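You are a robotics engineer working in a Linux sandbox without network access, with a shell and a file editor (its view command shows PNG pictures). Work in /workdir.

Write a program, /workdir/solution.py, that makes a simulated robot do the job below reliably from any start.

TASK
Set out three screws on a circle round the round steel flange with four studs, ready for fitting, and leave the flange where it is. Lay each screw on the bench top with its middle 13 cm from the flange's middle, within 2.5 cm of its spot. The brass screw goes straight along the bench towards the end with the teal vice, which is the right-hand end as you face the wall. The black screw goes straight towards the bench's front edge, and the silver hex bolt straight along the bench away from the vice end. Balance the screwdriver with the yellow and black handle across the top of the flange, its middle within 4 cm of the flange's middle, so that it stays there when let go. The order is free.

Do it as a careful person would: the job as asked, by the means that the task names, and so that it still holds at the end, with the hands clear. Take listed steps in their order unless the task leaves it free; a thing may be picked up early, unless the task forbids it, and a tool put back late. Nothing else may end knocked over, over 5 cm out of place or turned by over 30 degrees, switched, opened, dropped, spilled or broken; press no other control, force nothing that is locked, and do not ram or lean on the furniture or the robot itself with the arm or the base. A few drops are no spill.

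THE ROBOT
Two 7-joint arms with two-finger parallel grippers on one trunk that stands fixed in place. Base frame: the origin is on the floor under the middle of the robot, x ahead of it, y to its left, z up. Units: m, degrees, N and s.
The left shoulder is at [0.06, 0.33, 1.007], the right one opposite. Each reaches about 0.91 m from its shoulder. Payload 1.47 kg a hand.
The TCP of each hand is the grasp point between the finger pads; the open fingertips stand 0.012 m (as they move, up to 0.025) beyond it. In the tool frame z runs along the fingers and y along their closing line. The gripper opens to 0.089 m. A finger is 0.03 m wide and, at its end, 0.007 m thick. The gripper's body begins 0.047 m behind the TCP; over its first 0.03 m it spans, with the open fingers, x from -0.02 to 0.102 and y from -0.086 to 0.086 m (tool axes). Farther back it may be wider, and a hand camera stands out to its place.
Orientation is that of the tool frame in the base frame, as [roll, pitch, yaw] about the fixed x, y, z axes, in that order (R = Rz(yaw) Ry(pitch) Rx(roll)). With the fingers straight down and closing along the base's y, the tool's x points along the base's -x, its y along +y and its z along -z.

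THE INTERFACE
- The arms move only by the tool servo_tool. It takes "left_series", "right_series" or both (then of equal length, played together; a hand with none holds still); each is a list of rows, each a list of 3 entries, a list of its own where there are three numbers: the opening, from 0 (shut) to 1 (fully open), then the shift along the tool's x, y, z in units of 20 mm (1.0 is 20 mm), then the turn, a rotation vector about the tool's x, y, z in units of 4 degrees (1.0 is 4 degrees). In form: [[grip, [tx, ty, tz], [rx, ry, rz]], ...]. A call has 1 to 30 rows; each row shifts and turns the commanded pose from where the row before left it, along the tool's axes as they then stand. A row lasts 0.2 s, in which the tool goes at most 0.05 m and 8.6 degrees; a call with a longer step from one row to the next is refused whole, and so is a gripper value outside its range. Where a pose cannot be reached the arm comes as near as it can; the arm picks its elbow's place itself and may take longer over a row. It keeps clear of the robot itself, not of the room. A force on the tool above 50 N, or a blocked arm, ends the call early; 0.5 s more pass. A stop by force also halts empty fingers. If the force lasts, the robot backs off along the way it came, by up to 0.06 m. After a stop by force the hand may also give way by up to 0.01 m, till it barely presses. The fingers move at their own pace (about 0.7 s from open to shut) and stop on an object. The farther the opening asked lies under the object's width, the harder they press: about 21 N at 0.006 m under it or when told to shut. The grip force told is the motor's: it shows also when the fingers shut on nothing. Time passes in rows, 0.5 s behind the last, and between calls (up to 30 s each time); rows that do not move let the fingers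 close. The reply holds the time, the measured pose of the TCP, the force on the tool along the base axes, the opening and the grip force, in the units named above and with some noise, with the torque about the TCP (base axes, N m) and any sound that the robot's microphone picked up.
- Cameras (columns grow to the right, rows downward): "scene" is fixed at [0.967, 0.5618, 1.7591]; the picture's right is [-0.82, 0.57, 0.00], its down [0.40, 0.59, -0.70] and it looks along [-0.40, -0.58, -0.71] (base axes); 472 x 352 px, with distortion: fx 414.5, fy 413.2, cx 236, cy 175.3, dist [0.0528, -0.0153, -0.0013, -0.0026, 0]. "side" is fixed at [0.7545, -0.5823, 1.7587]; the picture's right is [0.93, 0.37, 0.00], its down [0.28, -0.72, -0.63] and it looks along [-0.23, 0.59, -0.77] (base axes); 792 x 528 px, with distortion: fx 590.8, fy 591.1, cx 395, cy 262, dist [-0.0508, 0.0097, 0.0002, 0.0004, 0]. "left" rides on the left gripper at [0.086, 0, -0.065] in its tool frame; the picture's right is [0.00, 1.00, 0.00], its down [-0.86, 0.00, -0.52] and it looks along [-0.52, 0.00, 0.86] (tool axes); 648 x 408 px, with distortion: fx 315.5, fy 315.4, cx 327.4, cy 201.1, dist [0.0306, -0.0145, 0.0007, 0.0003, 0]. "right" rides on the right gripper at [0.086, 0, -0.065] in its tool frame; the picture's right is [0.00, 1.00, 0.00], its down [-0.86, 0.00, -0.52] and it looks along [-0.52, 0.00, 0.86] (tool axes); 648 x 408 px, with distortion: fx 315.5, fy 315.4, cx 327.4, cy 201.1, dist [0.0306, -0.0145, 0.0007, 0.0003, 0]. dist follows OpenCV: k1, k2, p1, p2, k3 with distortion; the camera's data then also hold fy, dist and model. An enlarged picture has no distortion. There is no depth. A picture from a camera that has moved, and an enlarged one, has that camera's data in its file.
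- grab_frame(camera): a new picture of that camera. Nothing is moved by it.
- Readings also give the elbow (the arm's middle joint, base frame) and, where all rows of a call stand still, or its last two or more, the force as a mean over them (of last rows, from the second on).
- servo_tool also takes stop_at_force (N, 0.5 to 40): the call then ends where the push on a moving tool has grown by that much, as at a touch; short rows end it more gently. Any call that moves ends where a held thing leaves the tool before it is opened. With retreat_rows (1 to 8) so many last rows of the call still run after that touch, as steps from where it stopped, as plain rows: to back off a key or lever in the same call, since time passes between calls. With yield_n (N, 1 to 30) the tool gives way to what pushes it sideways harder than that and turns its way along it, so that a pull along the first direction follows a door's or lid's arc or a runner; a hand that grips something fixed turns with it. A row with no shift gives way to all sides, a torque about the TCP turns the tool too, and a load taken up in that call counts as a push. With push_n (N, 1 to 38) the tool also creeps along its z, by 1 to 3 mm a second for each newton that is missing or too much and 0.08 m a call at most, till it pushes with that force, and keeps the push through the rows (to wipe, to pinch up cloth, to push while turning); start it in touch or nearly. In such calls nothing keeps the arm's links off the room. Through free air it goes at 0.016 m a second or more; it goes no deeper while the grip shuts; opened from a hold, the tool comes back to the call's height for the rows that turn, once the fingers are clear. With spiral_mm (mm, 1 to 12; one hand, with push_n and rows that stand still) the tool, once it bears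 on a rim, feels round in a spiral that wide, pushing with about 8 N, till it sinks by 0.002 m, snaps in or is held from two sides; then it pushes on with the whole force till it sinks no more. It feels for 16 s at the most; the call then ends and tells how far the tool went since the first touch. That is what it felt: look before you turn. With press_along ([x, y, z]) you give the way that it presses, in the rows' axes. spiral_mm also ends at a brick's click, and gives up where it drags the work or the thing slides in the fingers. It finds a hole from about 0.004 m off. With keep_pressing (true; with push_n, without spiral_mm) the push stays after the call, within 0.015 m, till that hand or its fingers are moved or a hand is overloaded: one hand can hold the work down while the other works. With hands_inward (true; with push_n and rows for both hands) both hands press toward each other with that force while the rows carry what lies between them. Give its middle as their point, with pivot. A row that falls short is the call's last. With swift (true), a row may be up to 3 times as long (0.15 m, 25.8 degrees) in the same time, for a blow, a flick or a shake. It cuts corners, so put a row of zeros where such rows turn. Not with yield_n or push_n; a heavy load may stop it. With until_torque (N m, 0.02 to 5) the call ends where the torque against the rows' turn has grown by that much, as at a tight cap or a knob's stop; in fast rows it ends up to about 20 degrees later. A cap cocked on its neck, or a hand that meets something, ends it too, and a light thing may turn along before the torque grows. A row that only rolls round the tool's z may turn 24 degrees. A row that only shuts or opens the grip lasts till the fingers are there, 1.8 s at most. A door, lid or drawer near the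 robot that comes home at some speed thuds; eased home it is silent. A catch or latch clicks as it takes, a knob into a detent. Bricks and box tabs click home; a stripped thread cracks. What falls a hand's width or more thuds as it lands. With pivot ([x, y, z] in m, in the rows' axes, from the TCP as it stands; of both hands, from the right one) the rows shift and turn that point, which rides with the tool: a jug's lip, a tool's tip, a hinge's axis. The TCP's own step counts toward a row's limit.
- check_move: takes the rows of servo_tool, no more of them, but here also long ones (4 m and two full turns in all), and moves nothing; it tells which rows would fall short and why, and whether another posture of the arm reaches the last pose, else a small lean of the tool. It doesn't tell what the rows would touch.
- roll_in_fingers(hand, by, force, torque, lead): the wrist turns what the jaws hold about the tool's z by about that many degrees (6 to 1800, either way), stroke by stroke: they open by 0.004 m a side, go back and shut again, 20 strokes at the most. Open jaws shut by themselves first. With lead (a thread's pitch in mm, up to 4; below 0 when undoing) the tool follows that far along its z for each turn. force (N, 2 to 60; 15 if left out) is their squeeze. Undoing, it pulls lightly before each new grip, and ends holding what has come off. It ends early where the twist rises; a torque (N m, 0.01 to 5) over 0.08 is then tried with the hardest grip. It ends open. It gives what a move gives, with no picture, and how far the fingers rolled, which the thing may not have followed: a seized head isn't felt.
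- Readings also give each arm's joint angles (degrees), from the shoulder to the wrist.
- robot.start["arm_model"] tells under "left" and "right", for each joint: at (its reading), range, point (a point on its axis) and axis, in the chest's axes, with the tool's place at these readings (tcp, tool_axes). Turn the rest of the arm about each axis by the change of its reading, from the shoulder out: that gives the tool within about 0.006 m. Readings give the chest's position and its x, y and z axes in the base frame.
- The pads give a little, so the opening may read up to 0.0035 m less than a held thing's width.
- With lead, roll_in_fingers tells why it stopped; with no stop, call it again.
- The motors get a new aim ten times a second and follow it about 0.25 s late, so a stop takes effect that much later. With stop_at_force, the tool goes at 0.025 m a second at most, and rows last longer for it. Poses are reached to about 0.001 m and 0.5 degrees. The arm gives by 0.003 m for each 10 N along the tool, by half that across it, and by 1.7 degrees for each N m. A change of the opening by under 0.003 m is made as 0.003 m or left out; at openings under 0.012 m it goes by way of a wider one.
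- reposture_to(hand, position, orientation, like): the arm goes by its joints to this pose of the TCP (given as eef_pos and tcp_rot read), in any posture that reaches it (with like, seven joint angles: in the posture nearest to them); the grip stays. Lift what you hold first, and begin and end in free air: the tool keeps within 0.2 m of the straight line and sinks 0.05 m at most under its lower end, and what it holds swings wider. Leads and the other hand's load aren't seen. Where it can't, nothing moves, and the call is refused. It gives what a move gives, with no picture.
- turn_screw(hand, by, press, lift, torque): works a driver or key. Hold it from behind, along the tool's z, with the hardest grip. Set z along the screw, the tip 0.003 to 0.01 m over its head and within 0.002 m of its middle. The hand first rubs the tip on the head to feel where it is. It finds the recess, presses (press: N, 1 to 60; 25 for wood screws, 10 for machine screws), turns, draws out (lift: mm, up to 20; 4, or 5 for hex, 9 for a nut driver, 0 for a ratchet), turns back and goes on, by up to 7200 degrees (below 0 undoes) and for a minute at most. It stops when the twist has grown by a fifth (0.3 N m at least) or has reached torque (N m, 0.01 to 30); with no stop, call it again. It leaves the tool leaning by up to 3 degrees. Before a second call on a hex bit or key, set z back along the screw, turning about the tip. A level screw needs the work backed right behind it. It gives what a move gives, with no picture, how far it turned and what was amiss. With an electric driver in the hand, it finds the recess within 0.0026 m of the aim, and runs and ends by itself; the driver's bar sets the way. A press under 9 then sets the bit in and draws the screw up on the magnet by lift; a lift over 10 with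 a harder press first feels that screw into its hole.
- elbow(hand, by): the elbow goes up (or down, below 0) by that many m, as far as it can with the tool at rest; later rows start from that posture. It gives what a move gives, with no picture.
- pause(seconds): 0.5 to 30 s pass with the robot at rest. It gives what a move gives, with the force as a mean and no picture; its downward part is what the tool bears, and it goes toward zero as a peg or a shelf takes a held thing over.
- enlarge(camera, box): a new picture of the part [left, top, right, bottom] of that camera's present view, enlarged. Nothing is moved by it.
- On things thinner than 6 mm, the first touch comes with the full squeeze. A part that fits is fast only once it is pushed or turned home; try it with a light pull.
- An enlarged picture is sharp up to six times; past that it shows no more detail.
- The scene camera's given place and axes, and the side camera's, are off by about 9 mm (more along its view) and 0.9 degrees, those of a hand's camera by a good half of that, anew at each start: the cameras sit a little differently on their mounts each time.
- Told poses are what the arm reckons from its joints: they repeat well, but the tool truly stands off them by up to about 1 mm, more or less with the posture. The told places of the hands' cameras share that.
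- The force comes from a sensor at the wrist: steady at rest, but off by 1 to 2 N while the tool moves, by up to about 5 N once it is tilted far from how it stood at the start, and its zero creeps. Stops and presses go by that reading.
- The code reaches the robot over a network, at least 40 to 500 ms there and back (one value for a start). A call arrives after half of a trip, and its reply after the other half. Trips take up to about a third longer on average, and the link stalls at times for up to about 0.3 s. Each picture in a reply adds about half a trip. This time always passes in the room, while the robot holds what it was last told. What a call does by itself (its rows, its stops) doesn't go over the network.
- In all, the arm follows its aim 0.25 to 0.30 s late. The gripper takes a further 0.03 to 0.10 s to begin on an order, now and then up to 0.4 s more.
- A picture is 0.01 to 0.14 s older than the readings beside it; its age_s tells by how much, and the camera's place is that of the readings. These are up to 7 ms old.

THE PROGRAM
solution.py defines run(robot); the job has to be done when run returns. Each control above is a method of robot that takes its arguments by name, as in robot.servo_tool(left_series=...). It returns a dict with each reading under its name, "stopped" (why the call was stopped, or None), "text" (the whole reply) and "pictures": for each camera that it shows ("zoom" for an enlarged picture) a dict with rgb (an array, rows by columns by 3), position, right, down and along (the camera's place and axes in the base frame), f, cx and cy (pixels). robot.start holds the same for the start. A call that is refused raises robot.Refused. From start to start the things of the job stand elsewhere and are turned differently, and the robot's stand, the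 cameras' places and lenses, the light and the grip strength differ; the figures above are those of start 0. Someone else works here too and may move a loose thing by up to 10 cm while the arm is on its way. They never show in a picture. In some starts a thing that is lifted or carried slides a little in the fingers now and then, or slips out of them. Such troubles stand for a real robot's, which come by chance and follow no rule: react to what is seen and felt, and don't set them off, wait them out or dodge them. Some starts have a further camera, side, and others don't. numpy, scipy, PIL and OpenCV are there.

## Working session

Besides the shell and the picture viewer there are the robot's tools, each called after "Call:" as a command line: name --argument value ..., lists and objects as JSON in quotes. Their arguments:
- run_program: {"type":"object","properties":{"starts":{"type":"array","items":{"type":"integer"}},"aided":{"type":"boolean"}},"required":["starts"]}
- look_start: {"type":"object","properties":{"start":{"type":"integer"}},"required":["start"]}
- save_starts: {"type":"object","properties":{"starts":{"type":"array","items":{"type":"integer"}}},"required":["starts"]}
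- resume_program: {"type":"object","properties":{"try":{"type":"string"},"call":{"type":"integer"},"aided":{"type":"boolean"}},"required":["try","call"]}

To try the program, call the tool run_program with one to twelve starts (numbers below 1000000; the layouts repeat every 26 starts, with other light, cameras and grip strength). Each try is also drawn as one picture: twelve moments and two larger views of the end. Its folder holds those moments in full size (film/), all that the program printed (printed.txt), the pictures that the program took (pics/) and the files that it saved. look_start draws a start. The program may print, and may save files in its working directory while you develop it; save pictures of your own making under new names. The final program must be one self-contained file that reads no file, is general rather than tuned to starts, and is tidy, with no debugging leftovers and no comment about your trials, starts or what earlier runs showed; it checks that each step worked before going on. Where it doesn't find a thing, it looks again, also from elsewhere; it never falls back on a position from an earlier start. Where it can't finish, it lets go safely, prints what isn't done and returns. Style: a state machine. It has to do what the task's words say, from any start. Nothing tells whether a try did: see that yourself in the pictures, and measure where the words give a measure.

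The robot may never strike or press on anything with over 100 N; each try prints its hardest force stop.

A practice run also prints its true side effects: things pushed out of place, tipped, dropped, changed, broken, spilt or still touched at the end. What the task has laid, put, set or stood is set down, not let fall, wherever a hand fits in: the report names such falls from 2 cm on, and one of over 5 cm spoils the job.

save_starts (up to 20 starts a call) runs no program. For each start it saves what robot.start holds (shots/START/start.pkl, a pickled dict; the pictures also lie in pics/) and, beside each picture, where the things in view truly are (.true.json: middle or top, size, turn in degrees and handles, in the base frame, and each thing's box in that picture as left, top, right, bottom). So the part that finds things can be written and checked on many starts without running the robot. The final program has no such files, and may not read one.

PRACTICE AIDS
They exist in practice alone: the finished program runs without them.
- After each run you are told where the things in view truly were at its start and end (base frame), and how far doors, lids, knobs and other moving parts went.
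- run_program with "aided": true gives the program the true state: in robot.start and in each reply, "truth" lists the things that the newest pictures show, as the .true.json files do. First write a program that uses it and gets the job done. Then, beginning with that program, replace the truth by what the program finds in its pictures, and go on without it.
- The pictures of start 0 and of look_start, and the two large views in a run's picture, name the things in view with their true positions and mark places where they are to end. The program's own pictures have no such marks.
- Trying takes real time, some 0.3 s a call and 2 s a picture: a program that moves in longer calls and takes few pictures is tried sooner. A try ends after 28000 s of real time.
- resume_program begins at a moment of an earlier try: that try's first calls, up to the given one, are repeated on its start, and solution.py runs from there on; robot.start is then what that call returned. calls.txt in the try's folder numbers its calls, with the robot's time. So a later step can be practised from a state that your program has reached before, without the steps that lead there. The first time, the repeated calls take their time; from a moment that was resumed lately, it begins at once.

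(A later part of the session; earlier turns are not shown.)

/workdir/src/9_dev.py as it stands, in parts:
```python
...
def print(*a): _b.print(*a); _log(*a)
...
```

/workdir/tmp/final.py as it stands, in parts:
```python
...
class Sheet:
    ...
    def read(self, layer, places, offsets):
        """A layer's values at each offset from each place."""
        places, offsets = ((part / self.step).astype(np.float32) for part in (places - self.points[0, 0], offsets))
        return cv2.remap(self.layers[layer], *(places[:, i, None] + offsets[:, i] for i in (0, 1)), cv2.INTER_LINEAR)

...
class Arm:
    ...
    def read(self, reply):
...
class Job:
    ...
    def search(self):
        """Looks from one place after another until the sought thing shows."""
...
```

View /workdir/tmp/a.png

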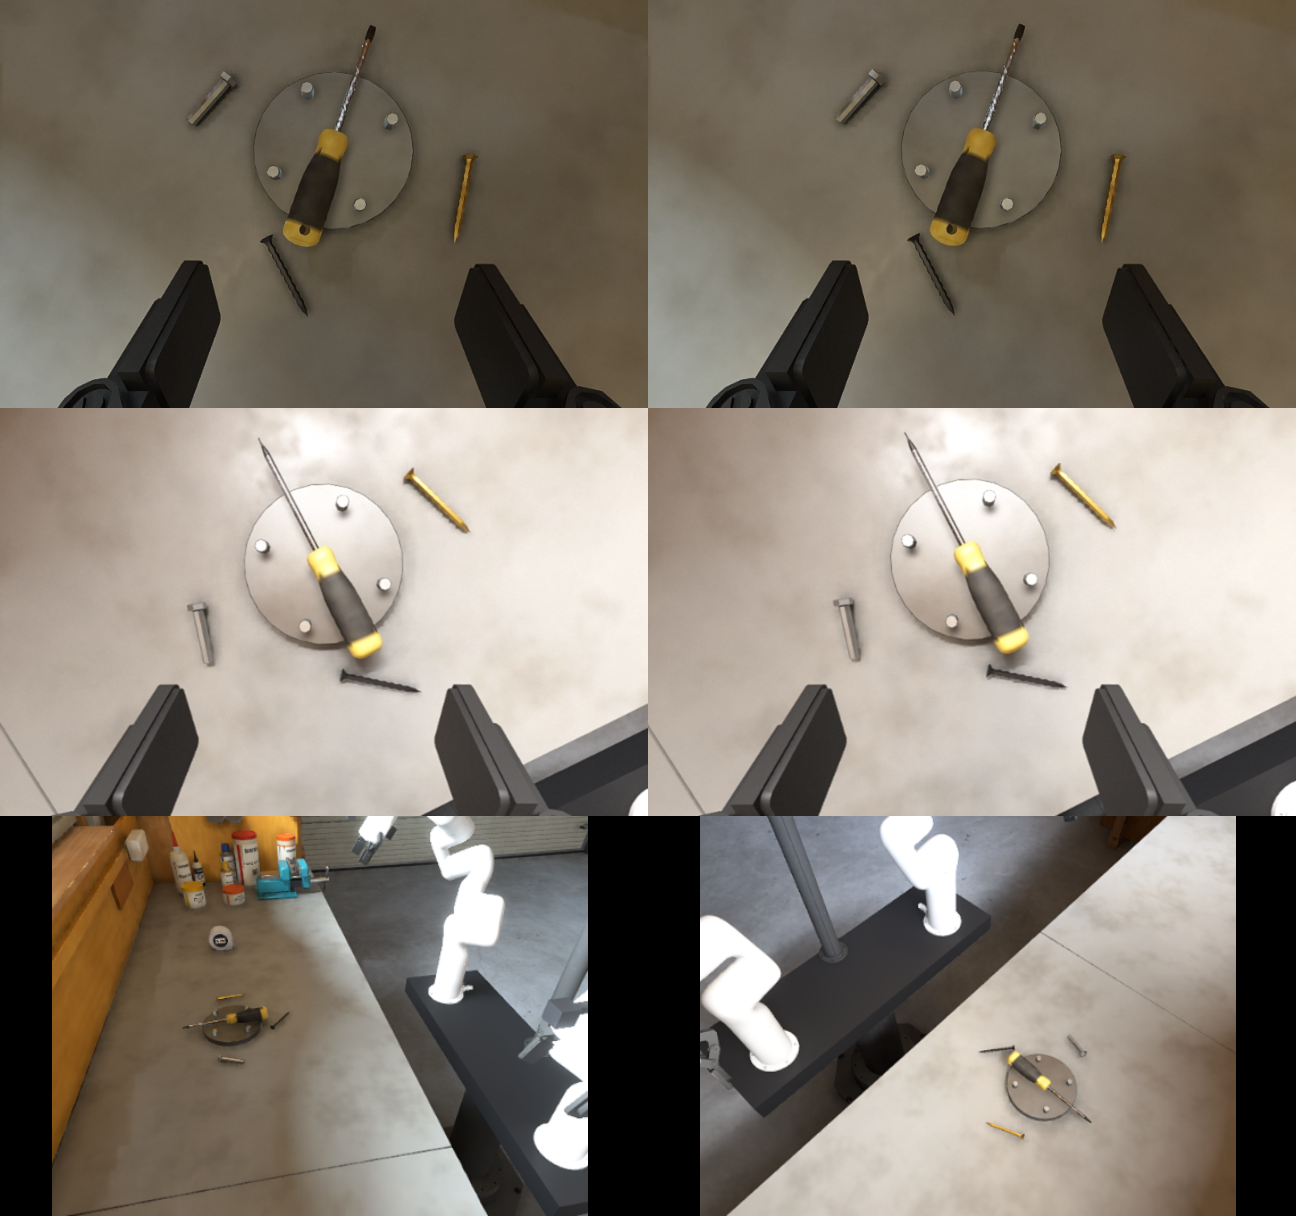

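```bash
cd /workdir; grep -a RESULT runs/0*/log.txt | awk '{print $NF}' | sort | uniq -c; grep -a RESULT runs/0*/log.txt | grep -v 'z 0.971' | head -20
python - <<'E'
import pickle,glob,re
for f in sorted(glob.glob('/workdir/runs/0*/log.txt')):
    t=open(f,errors='ignore').read(); m=re.search(r'RESULT.* z ([\d.]+)',t)
    if m and abs(float(m.group(1))-0.971)>0.0015:
        L=pickle.load(open(f.replace('log.txt','log.pkl'),'rb'))
        print(f.split('/')[-2],[v for k,v in L[-1]['known'].items() if 'driver' in k])
E
cat runs/015_start1011/printed.txt | head; cat runs/015_start10*/printed.txt | wc -c
```

```text
      1 0.955
      2 0.964
      1 0.968
     69 0.971
      1 0.972
runs/008_start62/log.txt:RESULT bra 3 bla 1 hex 1 scr 11 z 0.964
runs/009_start66/log.txt:RESULT bra 4 bla 4 hex 2 scr 11 z 0.968
runs/009_start70/log.txt:RESULT bra 8 bla 2 hex 4 scr 299 z 0.955
runs/009_start71/log.txt:RESULT bra 2 bla 4 hex 4 scr 13 z 0.964
runs/011_start108/log.txt:RESULT bra 6 bla 11 hex 2 scr 16 z 0.972
008_start62 [{'name': 'flat screwdriver', 'centre': [0.666, -0.18, 0.964], 'size': [0.214, 0.034, 0.031], 'yaw': -179.0, 'tilt': 157, 'foot_top_z': [0.931, 0.996], 'handles': [[0.726, -0.179, 0.971]]}]
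009_start66 [{'name': 'flat screwdriver', 'centre': [0.485, -0.573, 0.968], 'size': [0.214, 0.034, 0.031], 'yaw': 132.0, 'tilt': 101, 'foot_top_z': [0.941, 0.995], 'handles': [[0.525, -0.618, 0.972]]}]
009_start70 [{'name': 'flat screwdriver', 'centre': [0.559, 0.319, 0.955], 'size': [0.214, 0.034, 0.031], 'yaw': 13.0, 'tilt': 0, 'foot_top_z': [0.94, 0.971], 'handles': [[0.5, 0.306, 0.955]]}]
009_start71 [{'name': 'flat screwdriver', 'centre': [0.541, 0.494, 0.964], 'size': [0.214, 0.034, 0.031], 'yaw': -136.0, 'tilt': 157, 'foot_top_z': [0.931, 0.996], 'handles': [[0.584, 0.536, 0.971]]}]
0
```

```bash
cd /workdir; cat > tmp/measure.py <<'E'
import numpy as np,sys
# start, bench turned, flange, brass, black, bolt, driver(x,y,z)
def u(a): return np.array([np.cos(np.radians(a)),np.sin(np.radians(a))])
for line in sys.stdin:
    v=[float(x) for x in line.split()]
    if not v: continue
    s,a=int(v[0]),v[1]+180; f=np.array(v[2:4]); P=np.array(v[4:12]).reshape(4,2)
    e=[np.linalg.norm(P[i]-f-0.13*u(a+t))*1000 for i,t in enumerate((-90,180,90))]+[np.linalg.norm(P[3]-f)*1000]
    print(s,'brass %.0f black %.0f bolt %.0f driver %.0f mm  z %.3f'%(*e,v[12]),'OK' if max(e[:3])<25 and e[3]<40 else 'FAIL')
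E
python tmp/measure.py <<'E'
1000 180 .709 .010 .714 -.121 .580 .009 .703 .142 .725 .011 .971
1001 180 .703 .164 .706 .034 .573 .165 .699 .295 .687 .163 .971
1002 135 .488 -.584 .394 -.681 .398 -.496 .581 -.495 .482 -.579 .971
1003 180 .747 .262 .748 .131 .619 .268 .749 .394 .737 .263 .971
1004 180 .791 -.206 .789 -.330 .663 -.204 .791 -.073 .806 -.202 .971
1005 180 .697 -.014 .697 -.139 .566 -.010 .695 .121 .714 -.019 .968
1006 180 .680 .046 .680 -.082 .552 .043 .680 .176 .697 .045 .971
1007 -135 .549 .504 .639 .417 .455 .414 .454 .597 .545 .499 .971
1008 180 .744 .214 .740 .084 .613 .213 .743 .343 .726 .215 .971
1009 180 .731 -.061 .731 -.194 .603 -.062 .729 .070 .717 -.061 .971
1010 180 .786 -.256 .784 -.388 .657 -.257 .788 -.129 .805 -.252 .971
1011 180 .825 -.039 .826 -.170 .699 -.042 .830 .090 .839 -.037 .964
E
```

```text
1000 brass 5 black 1 bolt 6 driver 16 mm  z 0.971 OK
1001 brass 3 black 1 bolt 4 driver 16 mm  z 0.971 OK
1002 brass 5 black 4 bolt 3 driver 8 mm  z 0.971 OK
1003 brass 1 black 6 bolt 3 driver 10 mm  z 0.971 OK
1004 brass 6 black 3 bolt 3 driver 16 mm  z 0.971 OK
1005 brass 5 black 4 bolt 5 driver 18 mm  z 0.968 OK
1006 brass 2 black 4 bolt 0 driver 17 mm  z 0.971 OK
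1007 brass 5 black 3 bolt 3 driver 6 mm  z 0.971 OK
1008 brass 4 black 1 bolt 1 driver 18 mm  z 0.971 OK
1009 brass 3 black 2 bolt 2 driver 14 mm  z 0.971 OK
1010 brass 3 black 1 bolt 4 driver 19 mm  z 0.971 OK
1011 brass 1 black 5 bolt 5 driver 14 mm  z 0.964 OK
```

```bash
cd /workdir; cat > tmp/calls.py <<'E'
import sys,glob,re
for d in sorted(glob.glob('/workdir/runs/'+sys.argv[1])):
    L=[l.split() for l in open(d+'/calls.txt') if re.match(r'\d+ ',l)]
    runs=[];cur=[];t=0
    for l in L:
        dt=float(l[1])-t;t=float(l[1])
        if l[3]=='servo_tool': cur.append(dt)
        else:
            if len(cur)>=5: runs.append((int(l[0]),cur))
            cur=[]
    print(d.split('/')[-1],[len(c) for _,c in runs])
    if len(sys.argv)>2:
        for n,c in runs:
            if len(c)!=11: print('    ..#%d'%n,' '.join('%.1f'%x for x in c))
E
python tmp/calls.py '014_*' v;  python tmp/calls.py '015_*' v
```

```text
014_start249 [12, 11, 11, 11]
    ..#27 2.5 1.1 5.3 0.9 1.7 1.3 4.6 3.7 1.3 1.3 4.7 3.5
014_start252 [11, 11, 11, 5, 11]
    ..#69 2.3 1.2 3.4 1.3 3.4
014_start255 [11, 11, 11, 11]
014_start258 [11, 11, 11, 8, 11]
    ..#72 3.1 1.3 5.9 1.1 1.7 1.6 1.6 4.2
014_start259 [11, 11, 11, 11]
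014_start262 [11, 11, 12, 12, 11]
    ..#57 2.6 1.2 5.6 1.1 1.6 1.3 3.7 2.9 1.5 1.5 4.7 3.8
    ..#74 3.3 1.2 6.1 1.1 1.6 1.3 4.8 3.1 1.4 1.4 4.3 3.2
014_start267 [11, 11, 11, 5, 11]
    ..#72 3.1 1.1 3.7 2.0 3.2
014_start269 [11, 11, 11, 11]
014_start274 [11, 11, 11, 13, 11]
    ..#79 3.0 1.8 5.6 1.3 1.5 0.9 1.3 0.8 3.9 1.7 1.2 1.5 3.7
014_start275 [12, 11, 11, 11]
    ..#27 2.5 1.0 5.3 0.9 1.5 1.2 4.3 3.9 1.3 1.3 4.6 3.5
014_start283 [11, 11, 11, 11, 11]
014_start301 [12, 11, 11, 11]
    ..#27 3.4 1.4 5.3 1.2 1.8 1.6 4.7 4.1 1.5 1.7 5.9 3.2
015_start1000 [11, 11, 11, 11]
015_start1001 [12, 12, 12, 11, 11]
    ..#30 2.3 1.2 6.0 1.0 1.6 1.4 3.3 4.3 1.4 1.4 5.2 3.8
    ..#47 2.5 1.2 5.6 1.1 1.6 2.1 1.2 3.0 1.3 1.5 4.4 3.8
    ..#65 3.3 1.2 5.5 1.1 1.6 1.3 3.1 3.2 1.4 1.4 4.6 3.8
015_start1002 [11, 11, 11, 13, 11]
    ..#80 2.4 1.1 5.5 1.3 1.8 1.0 1.3 1.7 4.5 1.5 1.3 1.5 3.7
015_start1003 [12, 11, 11, 11]
    ..#27 2.4 1.2 5.2 1.0 1.5 1.3 4.3 4.1 1.3 1.3 4.7 2.8
015_start1004 [11, 11, 11, 9, 12, 11]
    ..#72 3.1 1.3 5.8 1.2 1.6 1.8 1.5 2.9 4.0
    ..#91 3.8 1.2 5.8 1.1 1.6 1.3 4.5 3.1 1.5 1.5 4.1 4.0
015_start1005 [11, 11, 11, 11]
015_start1006 [11, 11, 11, 11]
015_start1007 [11, 11, 11, 11]
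015_start1008 [12, 11, 11, 11]
    ..#27 3.0 1.2 5.7 1.0 1.5 1.2 4.6 3.1 1.4 1.3 5.4 3.7
015_start1009 [11, 11, 11, 11]
015_start1010 [11, 11, 11, 12, 11]
    ..#75 2.8 1.3 5.6 1.2 1.6 1.4 3.9 3.2 1.5 1.5 4.1 3.8
015_start1011 [11, 11, 11, 11, 8, 11]
    ..#90 2.1 1.0 5.7 0.9 1.5 1.3 1.3 3.4
```

Call:
run_program --starts '[1012,1013,1014,1015,1016,1017,1018,1019,1020,1021,1022,1023]' --aided false

```text
start 1012: the program ran to its end; ended at 197 s after 99 calls; force stops 0; side effects: none; picture: runs/016_start1012/film.png
truly, at the start (base frame, m): eighty millimetre brass screw middle [0.522, -0.194, 0.947], turned 180.0 degrees; window workbench top [0.75, 0.25, 0.94], turned 180.0 degrees; eighty millimetre black screw middle [0.491, -0.164, 0.947], turned 180.0 degrees; sixty millimetre hex bolt middle [0.486, 0.151, 0.948], turned 180.0 degrees; flat screwdriver middle [0.632, 0.595, 0.955], turned 139.0 degrees; blank flange middle [0.663, -0.012, 0.955], turned 180.0 degrees
truly, at the end (base frame, m): eighty millimetre brass screw middle [0.665, -0.137, 0.946], turned -160.0 degrees; window workbench top [0.75, 0.25, 0.94], turned 180.0 degrees; eighty millimetre black screw middle [0.533, -0.01, 0.947], turned -130.0 degrees; sixty millimetre hex bolt middle [0.661, 0.12, 0.948], turned 160.0 degrees; flat screwdriver middle [0.65, -0.014, 0.971], turned -178.0 degrees; blank flange middle [0.663, -0.012, 0.955], turned 180.0 degrees

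start 1013: the program ran to its end; ended at 152 s after 83 calls; force stops 0; side effects: none; picture: runs/016_start1013/film.png
truly, at the start (base frame, m): eighty millimetre brass screw middle [0.522, -0.313, 0.947], turned 180.0 degrees; window workbench top [0.75, 0.25, 0.94], turned 180.0 degrees; eighty millimetre black screw middle [0.501, -0.132, 0.947], turned 180.0 degrees; sixty millimetre hex bolt middle [0.484, 0.201, 0.948], turned 180.0 degrees; flat screwdriver middle [0.494, 0.623, 0.955], turned 82.0 degrees; blank flange middle [0.674, 0.092, 0.955], turned 180.0 degrees
truly, at the end (base frame, m): eighty millimetre brass screw middle [0.677, -0.042, 0.946], turned -150.0 degrees; window workbench top [0.75, 0.25, 0.94], turned 180.0 degrees; eighty millimetre black screw middle [0.544, 0.092, 0.947], turned -130.0 degrees; sixty millimetre hex bolt middle [0.671, 0.226, 0.948], turned 169.0 degrees; flat screwdriver middle [0.691, 0.092, 0.971], turned -1.0 degrees; blank flange middle [0.674, 0.092, 0.955], turned 180.0 degrees

start 1014: the program ran to its end; ended at 169 s after 87 calls; force stops 0; side effects: none; picture: runs/016_start1014/film.png
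truly, at the start (base frame, m): eighty millimetre brass screw middle [0.563, -0.318, 0.947], turned 180.0 degrees; window workbench top [0.8, 0.2, 0.94], turned 180.0 degrees; eighty millimetre black screw middle [0.544, -0.228, 0.947], turned 180.0 degrees; sixty millimetre hex bolt middle [0.538, 0.065, 0.948], turned 180.0 degrees; flat screwdriver middle [0.512, 0.286, 0.955], turned 91.0 degrees; blank flange middle [0.858, 0.046, 0.955], turned 180.0 degrees; vice handle middle [0.471, -0.97, 0.988], turned to 1920.0 degrees (shut 0.0, open 4800.0); vice jaw middle [0.547, -0.97, 1.024], slid to 0.032 (shut 0.0, open 0.08)
truly, at the end (base frame, m): eighty millimetre brass screw middle [0.852, -0.084, 0.946], turned -161.0 degrees; window workbench top [0.8, 0.2, 0.94], turned 180.0 degrees; eighty millimetre black screw middle [0.727, 0.052, 0.946], turned -141.0 degrees; sixty millimetre hex bolt middle [0.858, 0.177, 0.947], turned 171.0 degrees; flat screwdriver middle [0.872, 0.045, 0.971], turned 0.0 degrees; blank flange middle [0.858, 0.046, 0.955], turned 180.0 degrees
truly, parts that move: vice handle turns from 0 (shut) to 4800 (open) degrees: 1920 at the start, 1920 to 1920 on the way, 1920 at the end; vice jaw slides from 0 (shut) to 80 (open) mm: 32 at the start, 32 to 32 on the way, 32 at the end

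start 1015: the program ran to its end; ended at 159 s after 81 calls; force stops 0; side effects: none; picture: runs/016_start1015/film.png
truly, at the start (base frame, m): eighty millimetre brass screw middle [0.583, -0.319, 0.947], turned 180.0 degrees; window workbench top [0.8, 0.25, 0.94], turned -180.0 degrees; eighty millimetre black screw middle [0.611, -0.214, 0.947], turned 180.0 degrees; sixty millimetre hex bolt middle [0.583, 0.24, 0.948], turned -180.0 degrees; flat screwdriver middle [0.634, 0.479, 0.955], turned 14.0 degrees; blank flange middle [0.813, -0.015, 0.955], turned -180.0 degrees
truly, at the end (base frame, m): eighty millimetre brass screw middle [0.81, -0.146, 0.946], turned -170.0 degrees; window workbench top [0.8, 0.25, 0.94], turned -180.0 degrees; eighty millimetre black screw middle [0.682, -0.011, 0.946], turned -130.0 degrees; sixty millimetre hex bolt middle [0.809, 0.119, 0.948], turned 161.0 degrees; flat screwdriver middle [0.825, -0.016, 0.971], turned 1.0 degrees; blank flange middle [0.813, -0.015, 0.955], turned -180.0 degrees

start 1016: the program ran to its end; ended at 261 s after 142 calls; force stops 0; side effects: none; picture: runs/016_start1016/film.png
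truly, at the start (base frame, m): eighty millimetre brass screw middle [0.597, -0.343, 0.947], turned 180.0 degrees; window workbench top [0.8, 0.3, 0.94], turned 180.0 degrees; eighty millimetre black screw middle [0.567, -0.24, 0.947], turned 180.0 degrees; sixty millimetre hex bolt middle [0.578, 0.257, 0.948], turned 180.0 degrees; flat screwdriver middle [0.654, 0.511, 0.955], turned 124.0 degrees; blank flange middle [0.725, -0.162, 0.955], turned 180.0 degrees
truly, at the end (base frame, m): eighty millimetre brass screw middle [0.725, -0.294, 0.946], turned -180.0 degrees; window workbench top [0.8, 0.3, 0.94], turned 180.0 degrees; eighty millimetre black screw middle [0.597, -0.159, 0.943], turned -131.0 degrees; sixty millimetre hex bolt middle [0.726, -0.031, 0.948], turned 150.0 degrees; flat screwdriver middle [0.743, -0.158, 0.963], turned 1.0 degrees; blank flange middle [0.725, -0.162, 0.955], turned 180.0 degrees

start 1017: the program ran to its end; ended at 196 s after 95 calls; force stops 0; side effects: none; picture: runs/016_start1017/film.png
truly, at the start (base frame, m): eighty millimetre brass screw middle [0.569, -0.357, 0.947], turned 180.0 degrees; window workbench top [0.8, 0.3, 0.94], turned 180.0 degrees; eighty millimetre black screw middle [0.549, -0.242, 0.947], turned 180.0 degrees; sixty millimetre hex bolt middle [0.531, 0.209, 0.948], turned 180.0 degrees; flat screwdriver middle [0.821, 0.279, 0.955], turned 5.0 degrees; blank flange middle [0.781, -0.218, 0.955], turned 180.0 degrees
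truly, at the end (base frame, m): eighty millimetre brass screw middle [0.781, -0.35, 0.947], turned -160.0 degrees; window workbench top [0.8, 0.3, 0.94], turned 180.0 degrees; eighty millimetre black screw middle [0.651, -0.22, 0.947], turned -130.0 degrees; sixty millimetre hex bolt middle [0.781, -0.089, 0.948], turned -160.0 degrees; flat screwdriver middle [0.798, -0.217, 0.971], turned 0.0 degrees; blank flange middle [0.781, -0.218, 0.955], turned 180.0 degrees

start 1018: the program ran to its end; ended at 173 s after 81 calls; force stops 0; side effects: none; picture: runs/016_start1018/film.png
truly, at the start (base frame, m): eighty millimetre brass screw middle [0.571, -0.421, 0.947], turned 180.0 degrees; window workbench top [0.8, 0.25, 0.94], turned 180.0 degrees; eighty millimetre black screw middle [0.55, -0.351, 0.947], turned 180.0 degrees; sixty millimetre hex bolt middle [0.576, 0.121, 0.948], turned 180.0 degrees; flat screwdriver middle [0.68, 0.37, 0.955], turned -144.0 degrees; blank flange middle [0.676, -0.147, 0.955], turned 180.0 degrees
truly, at the end (base frame, m): eighty millimetre brass screw middle [0.675, -0.27, 0.946], turned -180.0 degrees; window workbench top [0.8, 0.25, 0.94], turned 180.0 degrees; eighty millimetre black screw middle [0.544, -0.144, 0.946], turned -130.0 degrees; sixty millimetre hex bolt middle [0.676, -0.012, 0.948], turned 150.0 degrees; flat screwdriver middle [0.662, -0.146, 0.971], turned -177.0 degrees; blank flange middle [0.676, -0.147, 0.955], turned 180.0 degrees

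start 1019: the program ran to its end; ended at 185 s after 89 calls; force stops 0; side effects: none; picture: runs/016_start1019/film.png
truly, at the start (base frame, m): eighty millimetre brass screw middle [0.576, -0.337, 0.947], turned 180.0 degrees; window workbench top [0.8, 0.2, 0.94], turned 180.0 degrees; eighty millimetre black screw middle [0.557, -0.261, 0.947], turned 180.0 degrees; sixty millimetre hex bolt middle [0.584, 0.228, 0.948], turned 180.0 degrees; flat screwdriver middle [0.579, 0.295, 0.955], turned -165.0 degrees; blank flange middle [0.778, 0.101, 0.955], turned 180.0 degrees
truly, at the end (base frame, m): eighty millimetre brass screw middle [0.775, -0.031, 0.947], turned -160.0 degrees; window workbench top [0.8, 0.2, 0.94], turned 180.0 degrees; eighty millimetre black screw middle [0.647, 0.099, 0.947], turned -130.0 degrees; sixty millimetre hex bolt middle [0.781, 0.227, 0.947], turned 171.0 degrees; flat screwdriver middle [0.765, 0.1, 0.971], turned -180.0 degrees; blank flange middle [0.778, 0.101, 0.955], turned 180.0 degrees

start 1020: the program ran to its end; ended at 192 s after 99 calls; force stops 0; side effects: none; picture: runs/016_start1020/film.png
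truly, at the start (base frame, m): eighty millimetre brass screw middle [0.58, -0.27, 0.947], turned 180.0 degrees; window workbench top [0.8, 0.25, 0.94], turned 180.0 degrees; eighty millimetre black screw middle [0.55, -0.142, 0.947], turned 180.0 degrees; sixty millimetre hex bolt middle [0.531, 0.279, 0.948], turned 180.0 degrees; flat screwdriver middle [0.583, 0.413, 0.955], turned 117.0 degrees; blank flange middle [0.837, 0.017, 0.955], turned 180.0 degrees
truly, at the end (base frame, m): eighty millimetre brass screw middle [0.836, -0.113, 0.946], turned -161.0 degrees; window workbench top [0.8, 0.25, 0.94], turned 180.0 degrees; eighty millimetre black screw middle [0.705, 0.017, 0.947], turned -130.0 degrees; sixty millimetre hex bolt middle [0.836, 0.149, 0.947], turned 169.0 degrees; flat screwdriver middle [0.85, 0.016, 0.971], turned 0.0 degrees; blank flange middle [0.837, 0.017, 0.955], turned 180.0 degrees

start 1021: the program ran to its end; ended at 156 s after 81 calls; force stops 0; side effects: none; picture: runs/016_start1021/film.png
truly, at the start (base frame, m): eighty millimetre brass screw middle [0.547, 0.183, 0.947], turned -135.0 degrees; window workbench top [0.318, 0.742, 0.94], turned -135.0 degrees; eighty millimetre black screw middle [0.41, 0.32, 0.947], turned -135.0 degrees; sixty millimetre hex bolt middle [0.106, 0.587, 0.948], turned -135.0 degrees; flat screwdriver middle [0.248, 0.855, 0.955], turned 115.0 degrees; blank flange middle [0.317, 0.53, 0.955], turned -135.0 degrees
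truly, at the end (base frame, m): eighty millimetre brass screw middle [0.406, 0.44, 0.946], turned -165.0 degrees; window workbench top [0.318, 0.742, 0.94], turned -135.0 degrees; eighty millimetre black screw middle [0.225, 0.439, 0.947], turned 175.0 degrees; sixty millimetre hex bolt middle [0.224, 0.619, 0.948], turned -114.0 degrees; flat screwdriver middle [0.33, 0.542, 0.971], turned 44.0 degrees; blank flange middle [0.317, 0.53, 0.955], turned -135.0 degrees
truly, parts that move: vice handle turns from 0 (shut) to 4800 (open) degrees: 1920 at the start, 1920 to 1920 on the way, 1920 at the end

start 1022: the program ran to its end; ended at 232 s after 110 calls; force stops 0; side effects: none; picture: runs/016_start1022/film.png
truly, at the start (base frame, m): eighty millimetre brass screw middle [0.572, -0.33, 0.947], turned 180.0 degrees; window workbench top [0.8, 0.3, 0.94], turned 180.0 degrees; eighty millimetre black screw middle [0.551, -0.251, 0.947], turned 180.0 degrees; sixty millimetre hex bolt middle [0.574, 0.102, 0.948], turned 180.0 degrees; flat screwdriver middle [0.704, 0.291, 0.955], turned -86.0 degrees; blank flange middle [0.76, -0.094, 0.955], turned 180.0 degrees
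truly, at the end (base frame, m): eighty millimetre brass screw middle [0.755, -0.22, 0.946], turned -170.0 degrees; window workbench top [0.8, 0.3, 0.94], turned 180.0 degrees; eighty millimetre black screw middle [0.633, -0.094, 0.946], turned -130.0 degrees; sixty millimetre hex bolt middle [0.759, 0.038, 0.948], turned 160.0 degrees; flat screwdriver middle [0.774, -0.095, 0.963], turned -2.0 degrees; blank flange middle [0.76, -0.094, 0.955], turned 180.0 degrees

start 1023: the program ran to its end; ended at 158 s after 78 calls; force stops 0; side effects: none; picture: runs/016_start1023/film.png
truly, at the start (base frame, m): eighty millimetre brass screw middle [0.59, -0.456, 0.947], turned 180.0 degrees; window workbench top [0.8, 0.2, 0.94], turned 180.0 degrees; eighty millimetre black screw middle [0.578, -0.229, 0.947], turned 180.0 degrees; sixty millimetre hex bolt middle [0.574, 0.053, 0.948], turned 180.0 degrees; flat screwdriver middle [0.544, 0.193, 0.955], turned 147.0 degrees; blank flange middle [0.814, 0.023, 0.955], turned 180.0 degrees
truly, at the end (base frame, m): eighty millimetre brass screw middle [0.813, -0.108, 0.946], turned -161.0 degrees; window workbench top [0.8, 0.2, 0.94], turned 180.0 degrees; eighty millimetre black screw middle [0.688, 0.019, 0.946], turned -130.0 degrees; sixty millimetre hex bolt middle [0.815, 0.154, 0.948], turned 171.0 degrees; flat screwdriver middle [0.787, 0.024, 0.971], turned 180.0 degrees; blank flange middle [0.814, 0.023, 0.955], turned 180.0 degrees
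```

```bash
cd /workdir; python tmp/measure.py <<'E'
1012 180 .663 -.012 .665 -.137 .533 -.010 .661 .120 .650 -.014 .971
1013 180 .674 .092 .677 -.042 .544 .092 .671 .226 .691 .092 .971
1014 180 .858 .046 .852 -.084 .727 .052 .858 .177 .872 .045 .971
1015 180 .813 -.015 .810 -.146 .682 -.011 .809 .119 .825 -.016 .971
1016 180 .725 -.162 .725 -.294 .597 -.159 .726 -.031 .743 -.158 .963
1017 180 .781 -.218 .781 -.350 .651 -.220 .781 -.089 .798 -.217 .971
1018 180 .676 -.147 .675 -.270 .544 -.144 .676 -.012 .662 -.146 .971
1019 180 .778 .101 .775 -.031 .647 .099 .781 .227 .765 .100 .971
1020 180 .837 .017 .836 -.113 .705 .017 .836 .149 .850 .016 .971
1021 -135 .317 .530 .406 .440 .225 .439 .224 .619 .330 .542 .971
1022 180 .760 -.094 .755 -.220 .633 -.094 .759 .038 .774 -.095 .963
1023 180 .814 .023 .813 -.108 .688 .019 .815 .154 .787 .024 .971
E
python tmp/calls.py '016_*' v; cat runs/016_start10*/printed.txt | wc -c; ls runs/016_start1016/pics/*.png | wc -l
```

```text
1012 brass 5 black 2 bolt 3 driver 13 mm  z 0.971 OK
1013 brass 5 black 0 bolt 5 driver 17 mm  z 0.971 OK
1014 brass 6 black 6 bolt 1 driver 14 mm  z 0.971 OK
1015 brass 3 black 4 bolt 6 driver 12 mm  z 0.971 OK
1016 brass 2 black 4 bolt 1 driver 18 mm  z 0.963 OK
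1017 brass 2 black 2 bolt 1 driver 17 mm  z 0.971 OK
1018 brass 7 black 4 bolt 5 driver 14 mm  z 0.971 OK
1019 brass 4 black 2 bolt 5 driver 13 mm  z 0.971 OK
1020 brass 1 black 2 bolt 2 driver 13 mm  z 0.971 OK
1021 brass 4 black 1 bolt 3 driver 18 mm  z 0.971 OK
1022 brass 6 black 3 bolt 2 driver 14 mm  z 0.963 OK
1023 brass 1 black 6 bolt 1 driver 27 mm  z 0.971 OK
016_start1012 [11, 11, 11, 8, 11]
    ..#74 2.4 1.9 5.9 0.8 1.4 1.3 1.2 4.8
016_start1013 [11, 11, 11, 11]
016_start1014 [11, 11, 11, 11]
016_start1015 [11, 11, 11, 11]
016_start1016 [11, 11, 12, 12, 9, 11, 8, 11]
    ..#58 2.2 1.1 5.5 0.8 1.6 1.0 3.3 2.7 1.2 1.2 4.2 3.6
    ..#76 2.6 1.0 5.7 0.8 1.4 1.0 4.6 2.9 1.2 1.2 4.7 3.6
    ..#90 2.6 1.0 5.9 0.8 1.4 1.4 2.8 1.2 1.6
    ..#121 2.3 1.0 5.5 0.8 1.4 1.4 1.2 1.9
016_start1017 [11, 11, 11, 12, 11]
    ..#76 2.8 1.2 5.8 1.0 1.6 1.2 3.2 2.9 1.4 1.3 4.6 3.7
016_start1018 [11, 11, 11, 11]
016_start1019 [11, 12, 11, 9, 11]
    ..#42 2.0 1.2 5.3 0.9 1.5 1.2 3.9 3.2 1.4 1.4 5.1 4.1
    ..#71 2.7 1.2 5.7 0.9 1.6 1.6 1.8 1.3 1.9
016_start1020 [11, 11, 11, 11, 11]
016_start1021 [11, 11, 11, 11]
016_start1022 [11, 11, 11, 5, 13, 11]
    ..#70 2.8 1.1 4.6 1.3 4.1
    ..#89 3.7 1.1 5.6 1.6 1.3 0.9 1.3 1.2 5.5 2.8 1.4 1.3 3.3
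016_start1023 [11, 11, 11, 11]
0
34
```

View /workdir/runs/016_start1016/film.png

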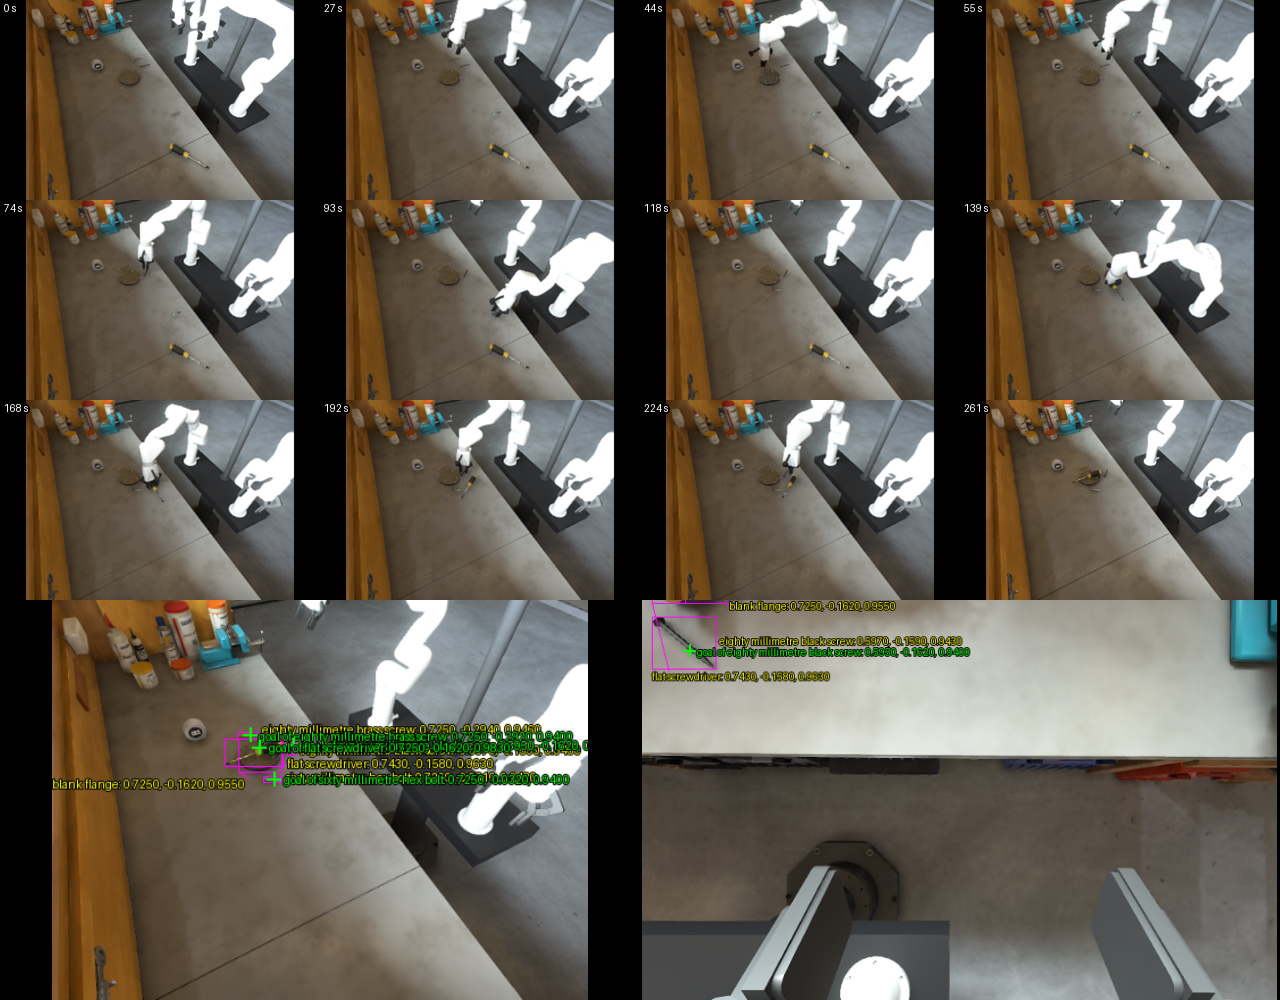

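```bash
cd /workdir; cat > tmp/sheet.py <<'E'
import sys,glob
from PIL import Image,ImageDraw
fs=[]
for spec in sys.argv[1:]:
    run,n=spec.split(':')
    a=[f for f in sorted(glob.glob(f'/workdir/runs/{run}/pics/*.png')) if '/000_' not in f]
    fs+=a[-int(n):]
c=4; w,h=389,245
W=Image.new('RGB',(c*w,h*((len(fs)+c-1)//c)))
for i,f in enumerate(fs):
    m=Image.open(f).convert('RGB').resize((w,h),Image.LANCZOS); ImageDraw.Draw(m).text((3,3),f.split('/')[-3][-4:]+' '+f.split('/')[-1],fill=(0,255,0)); W.paste(m,(w*(i%c),h*(i//c)))
W.save('/workdir/tmp/a.png')
E
python tmp/sheet.py 016_start1016:18 016_start1023:2; cp tmp/a.png tmp/b.png; python tmp/sheet.py 016_start1022:12 016_start1019:8
```

```text
(no output)
```

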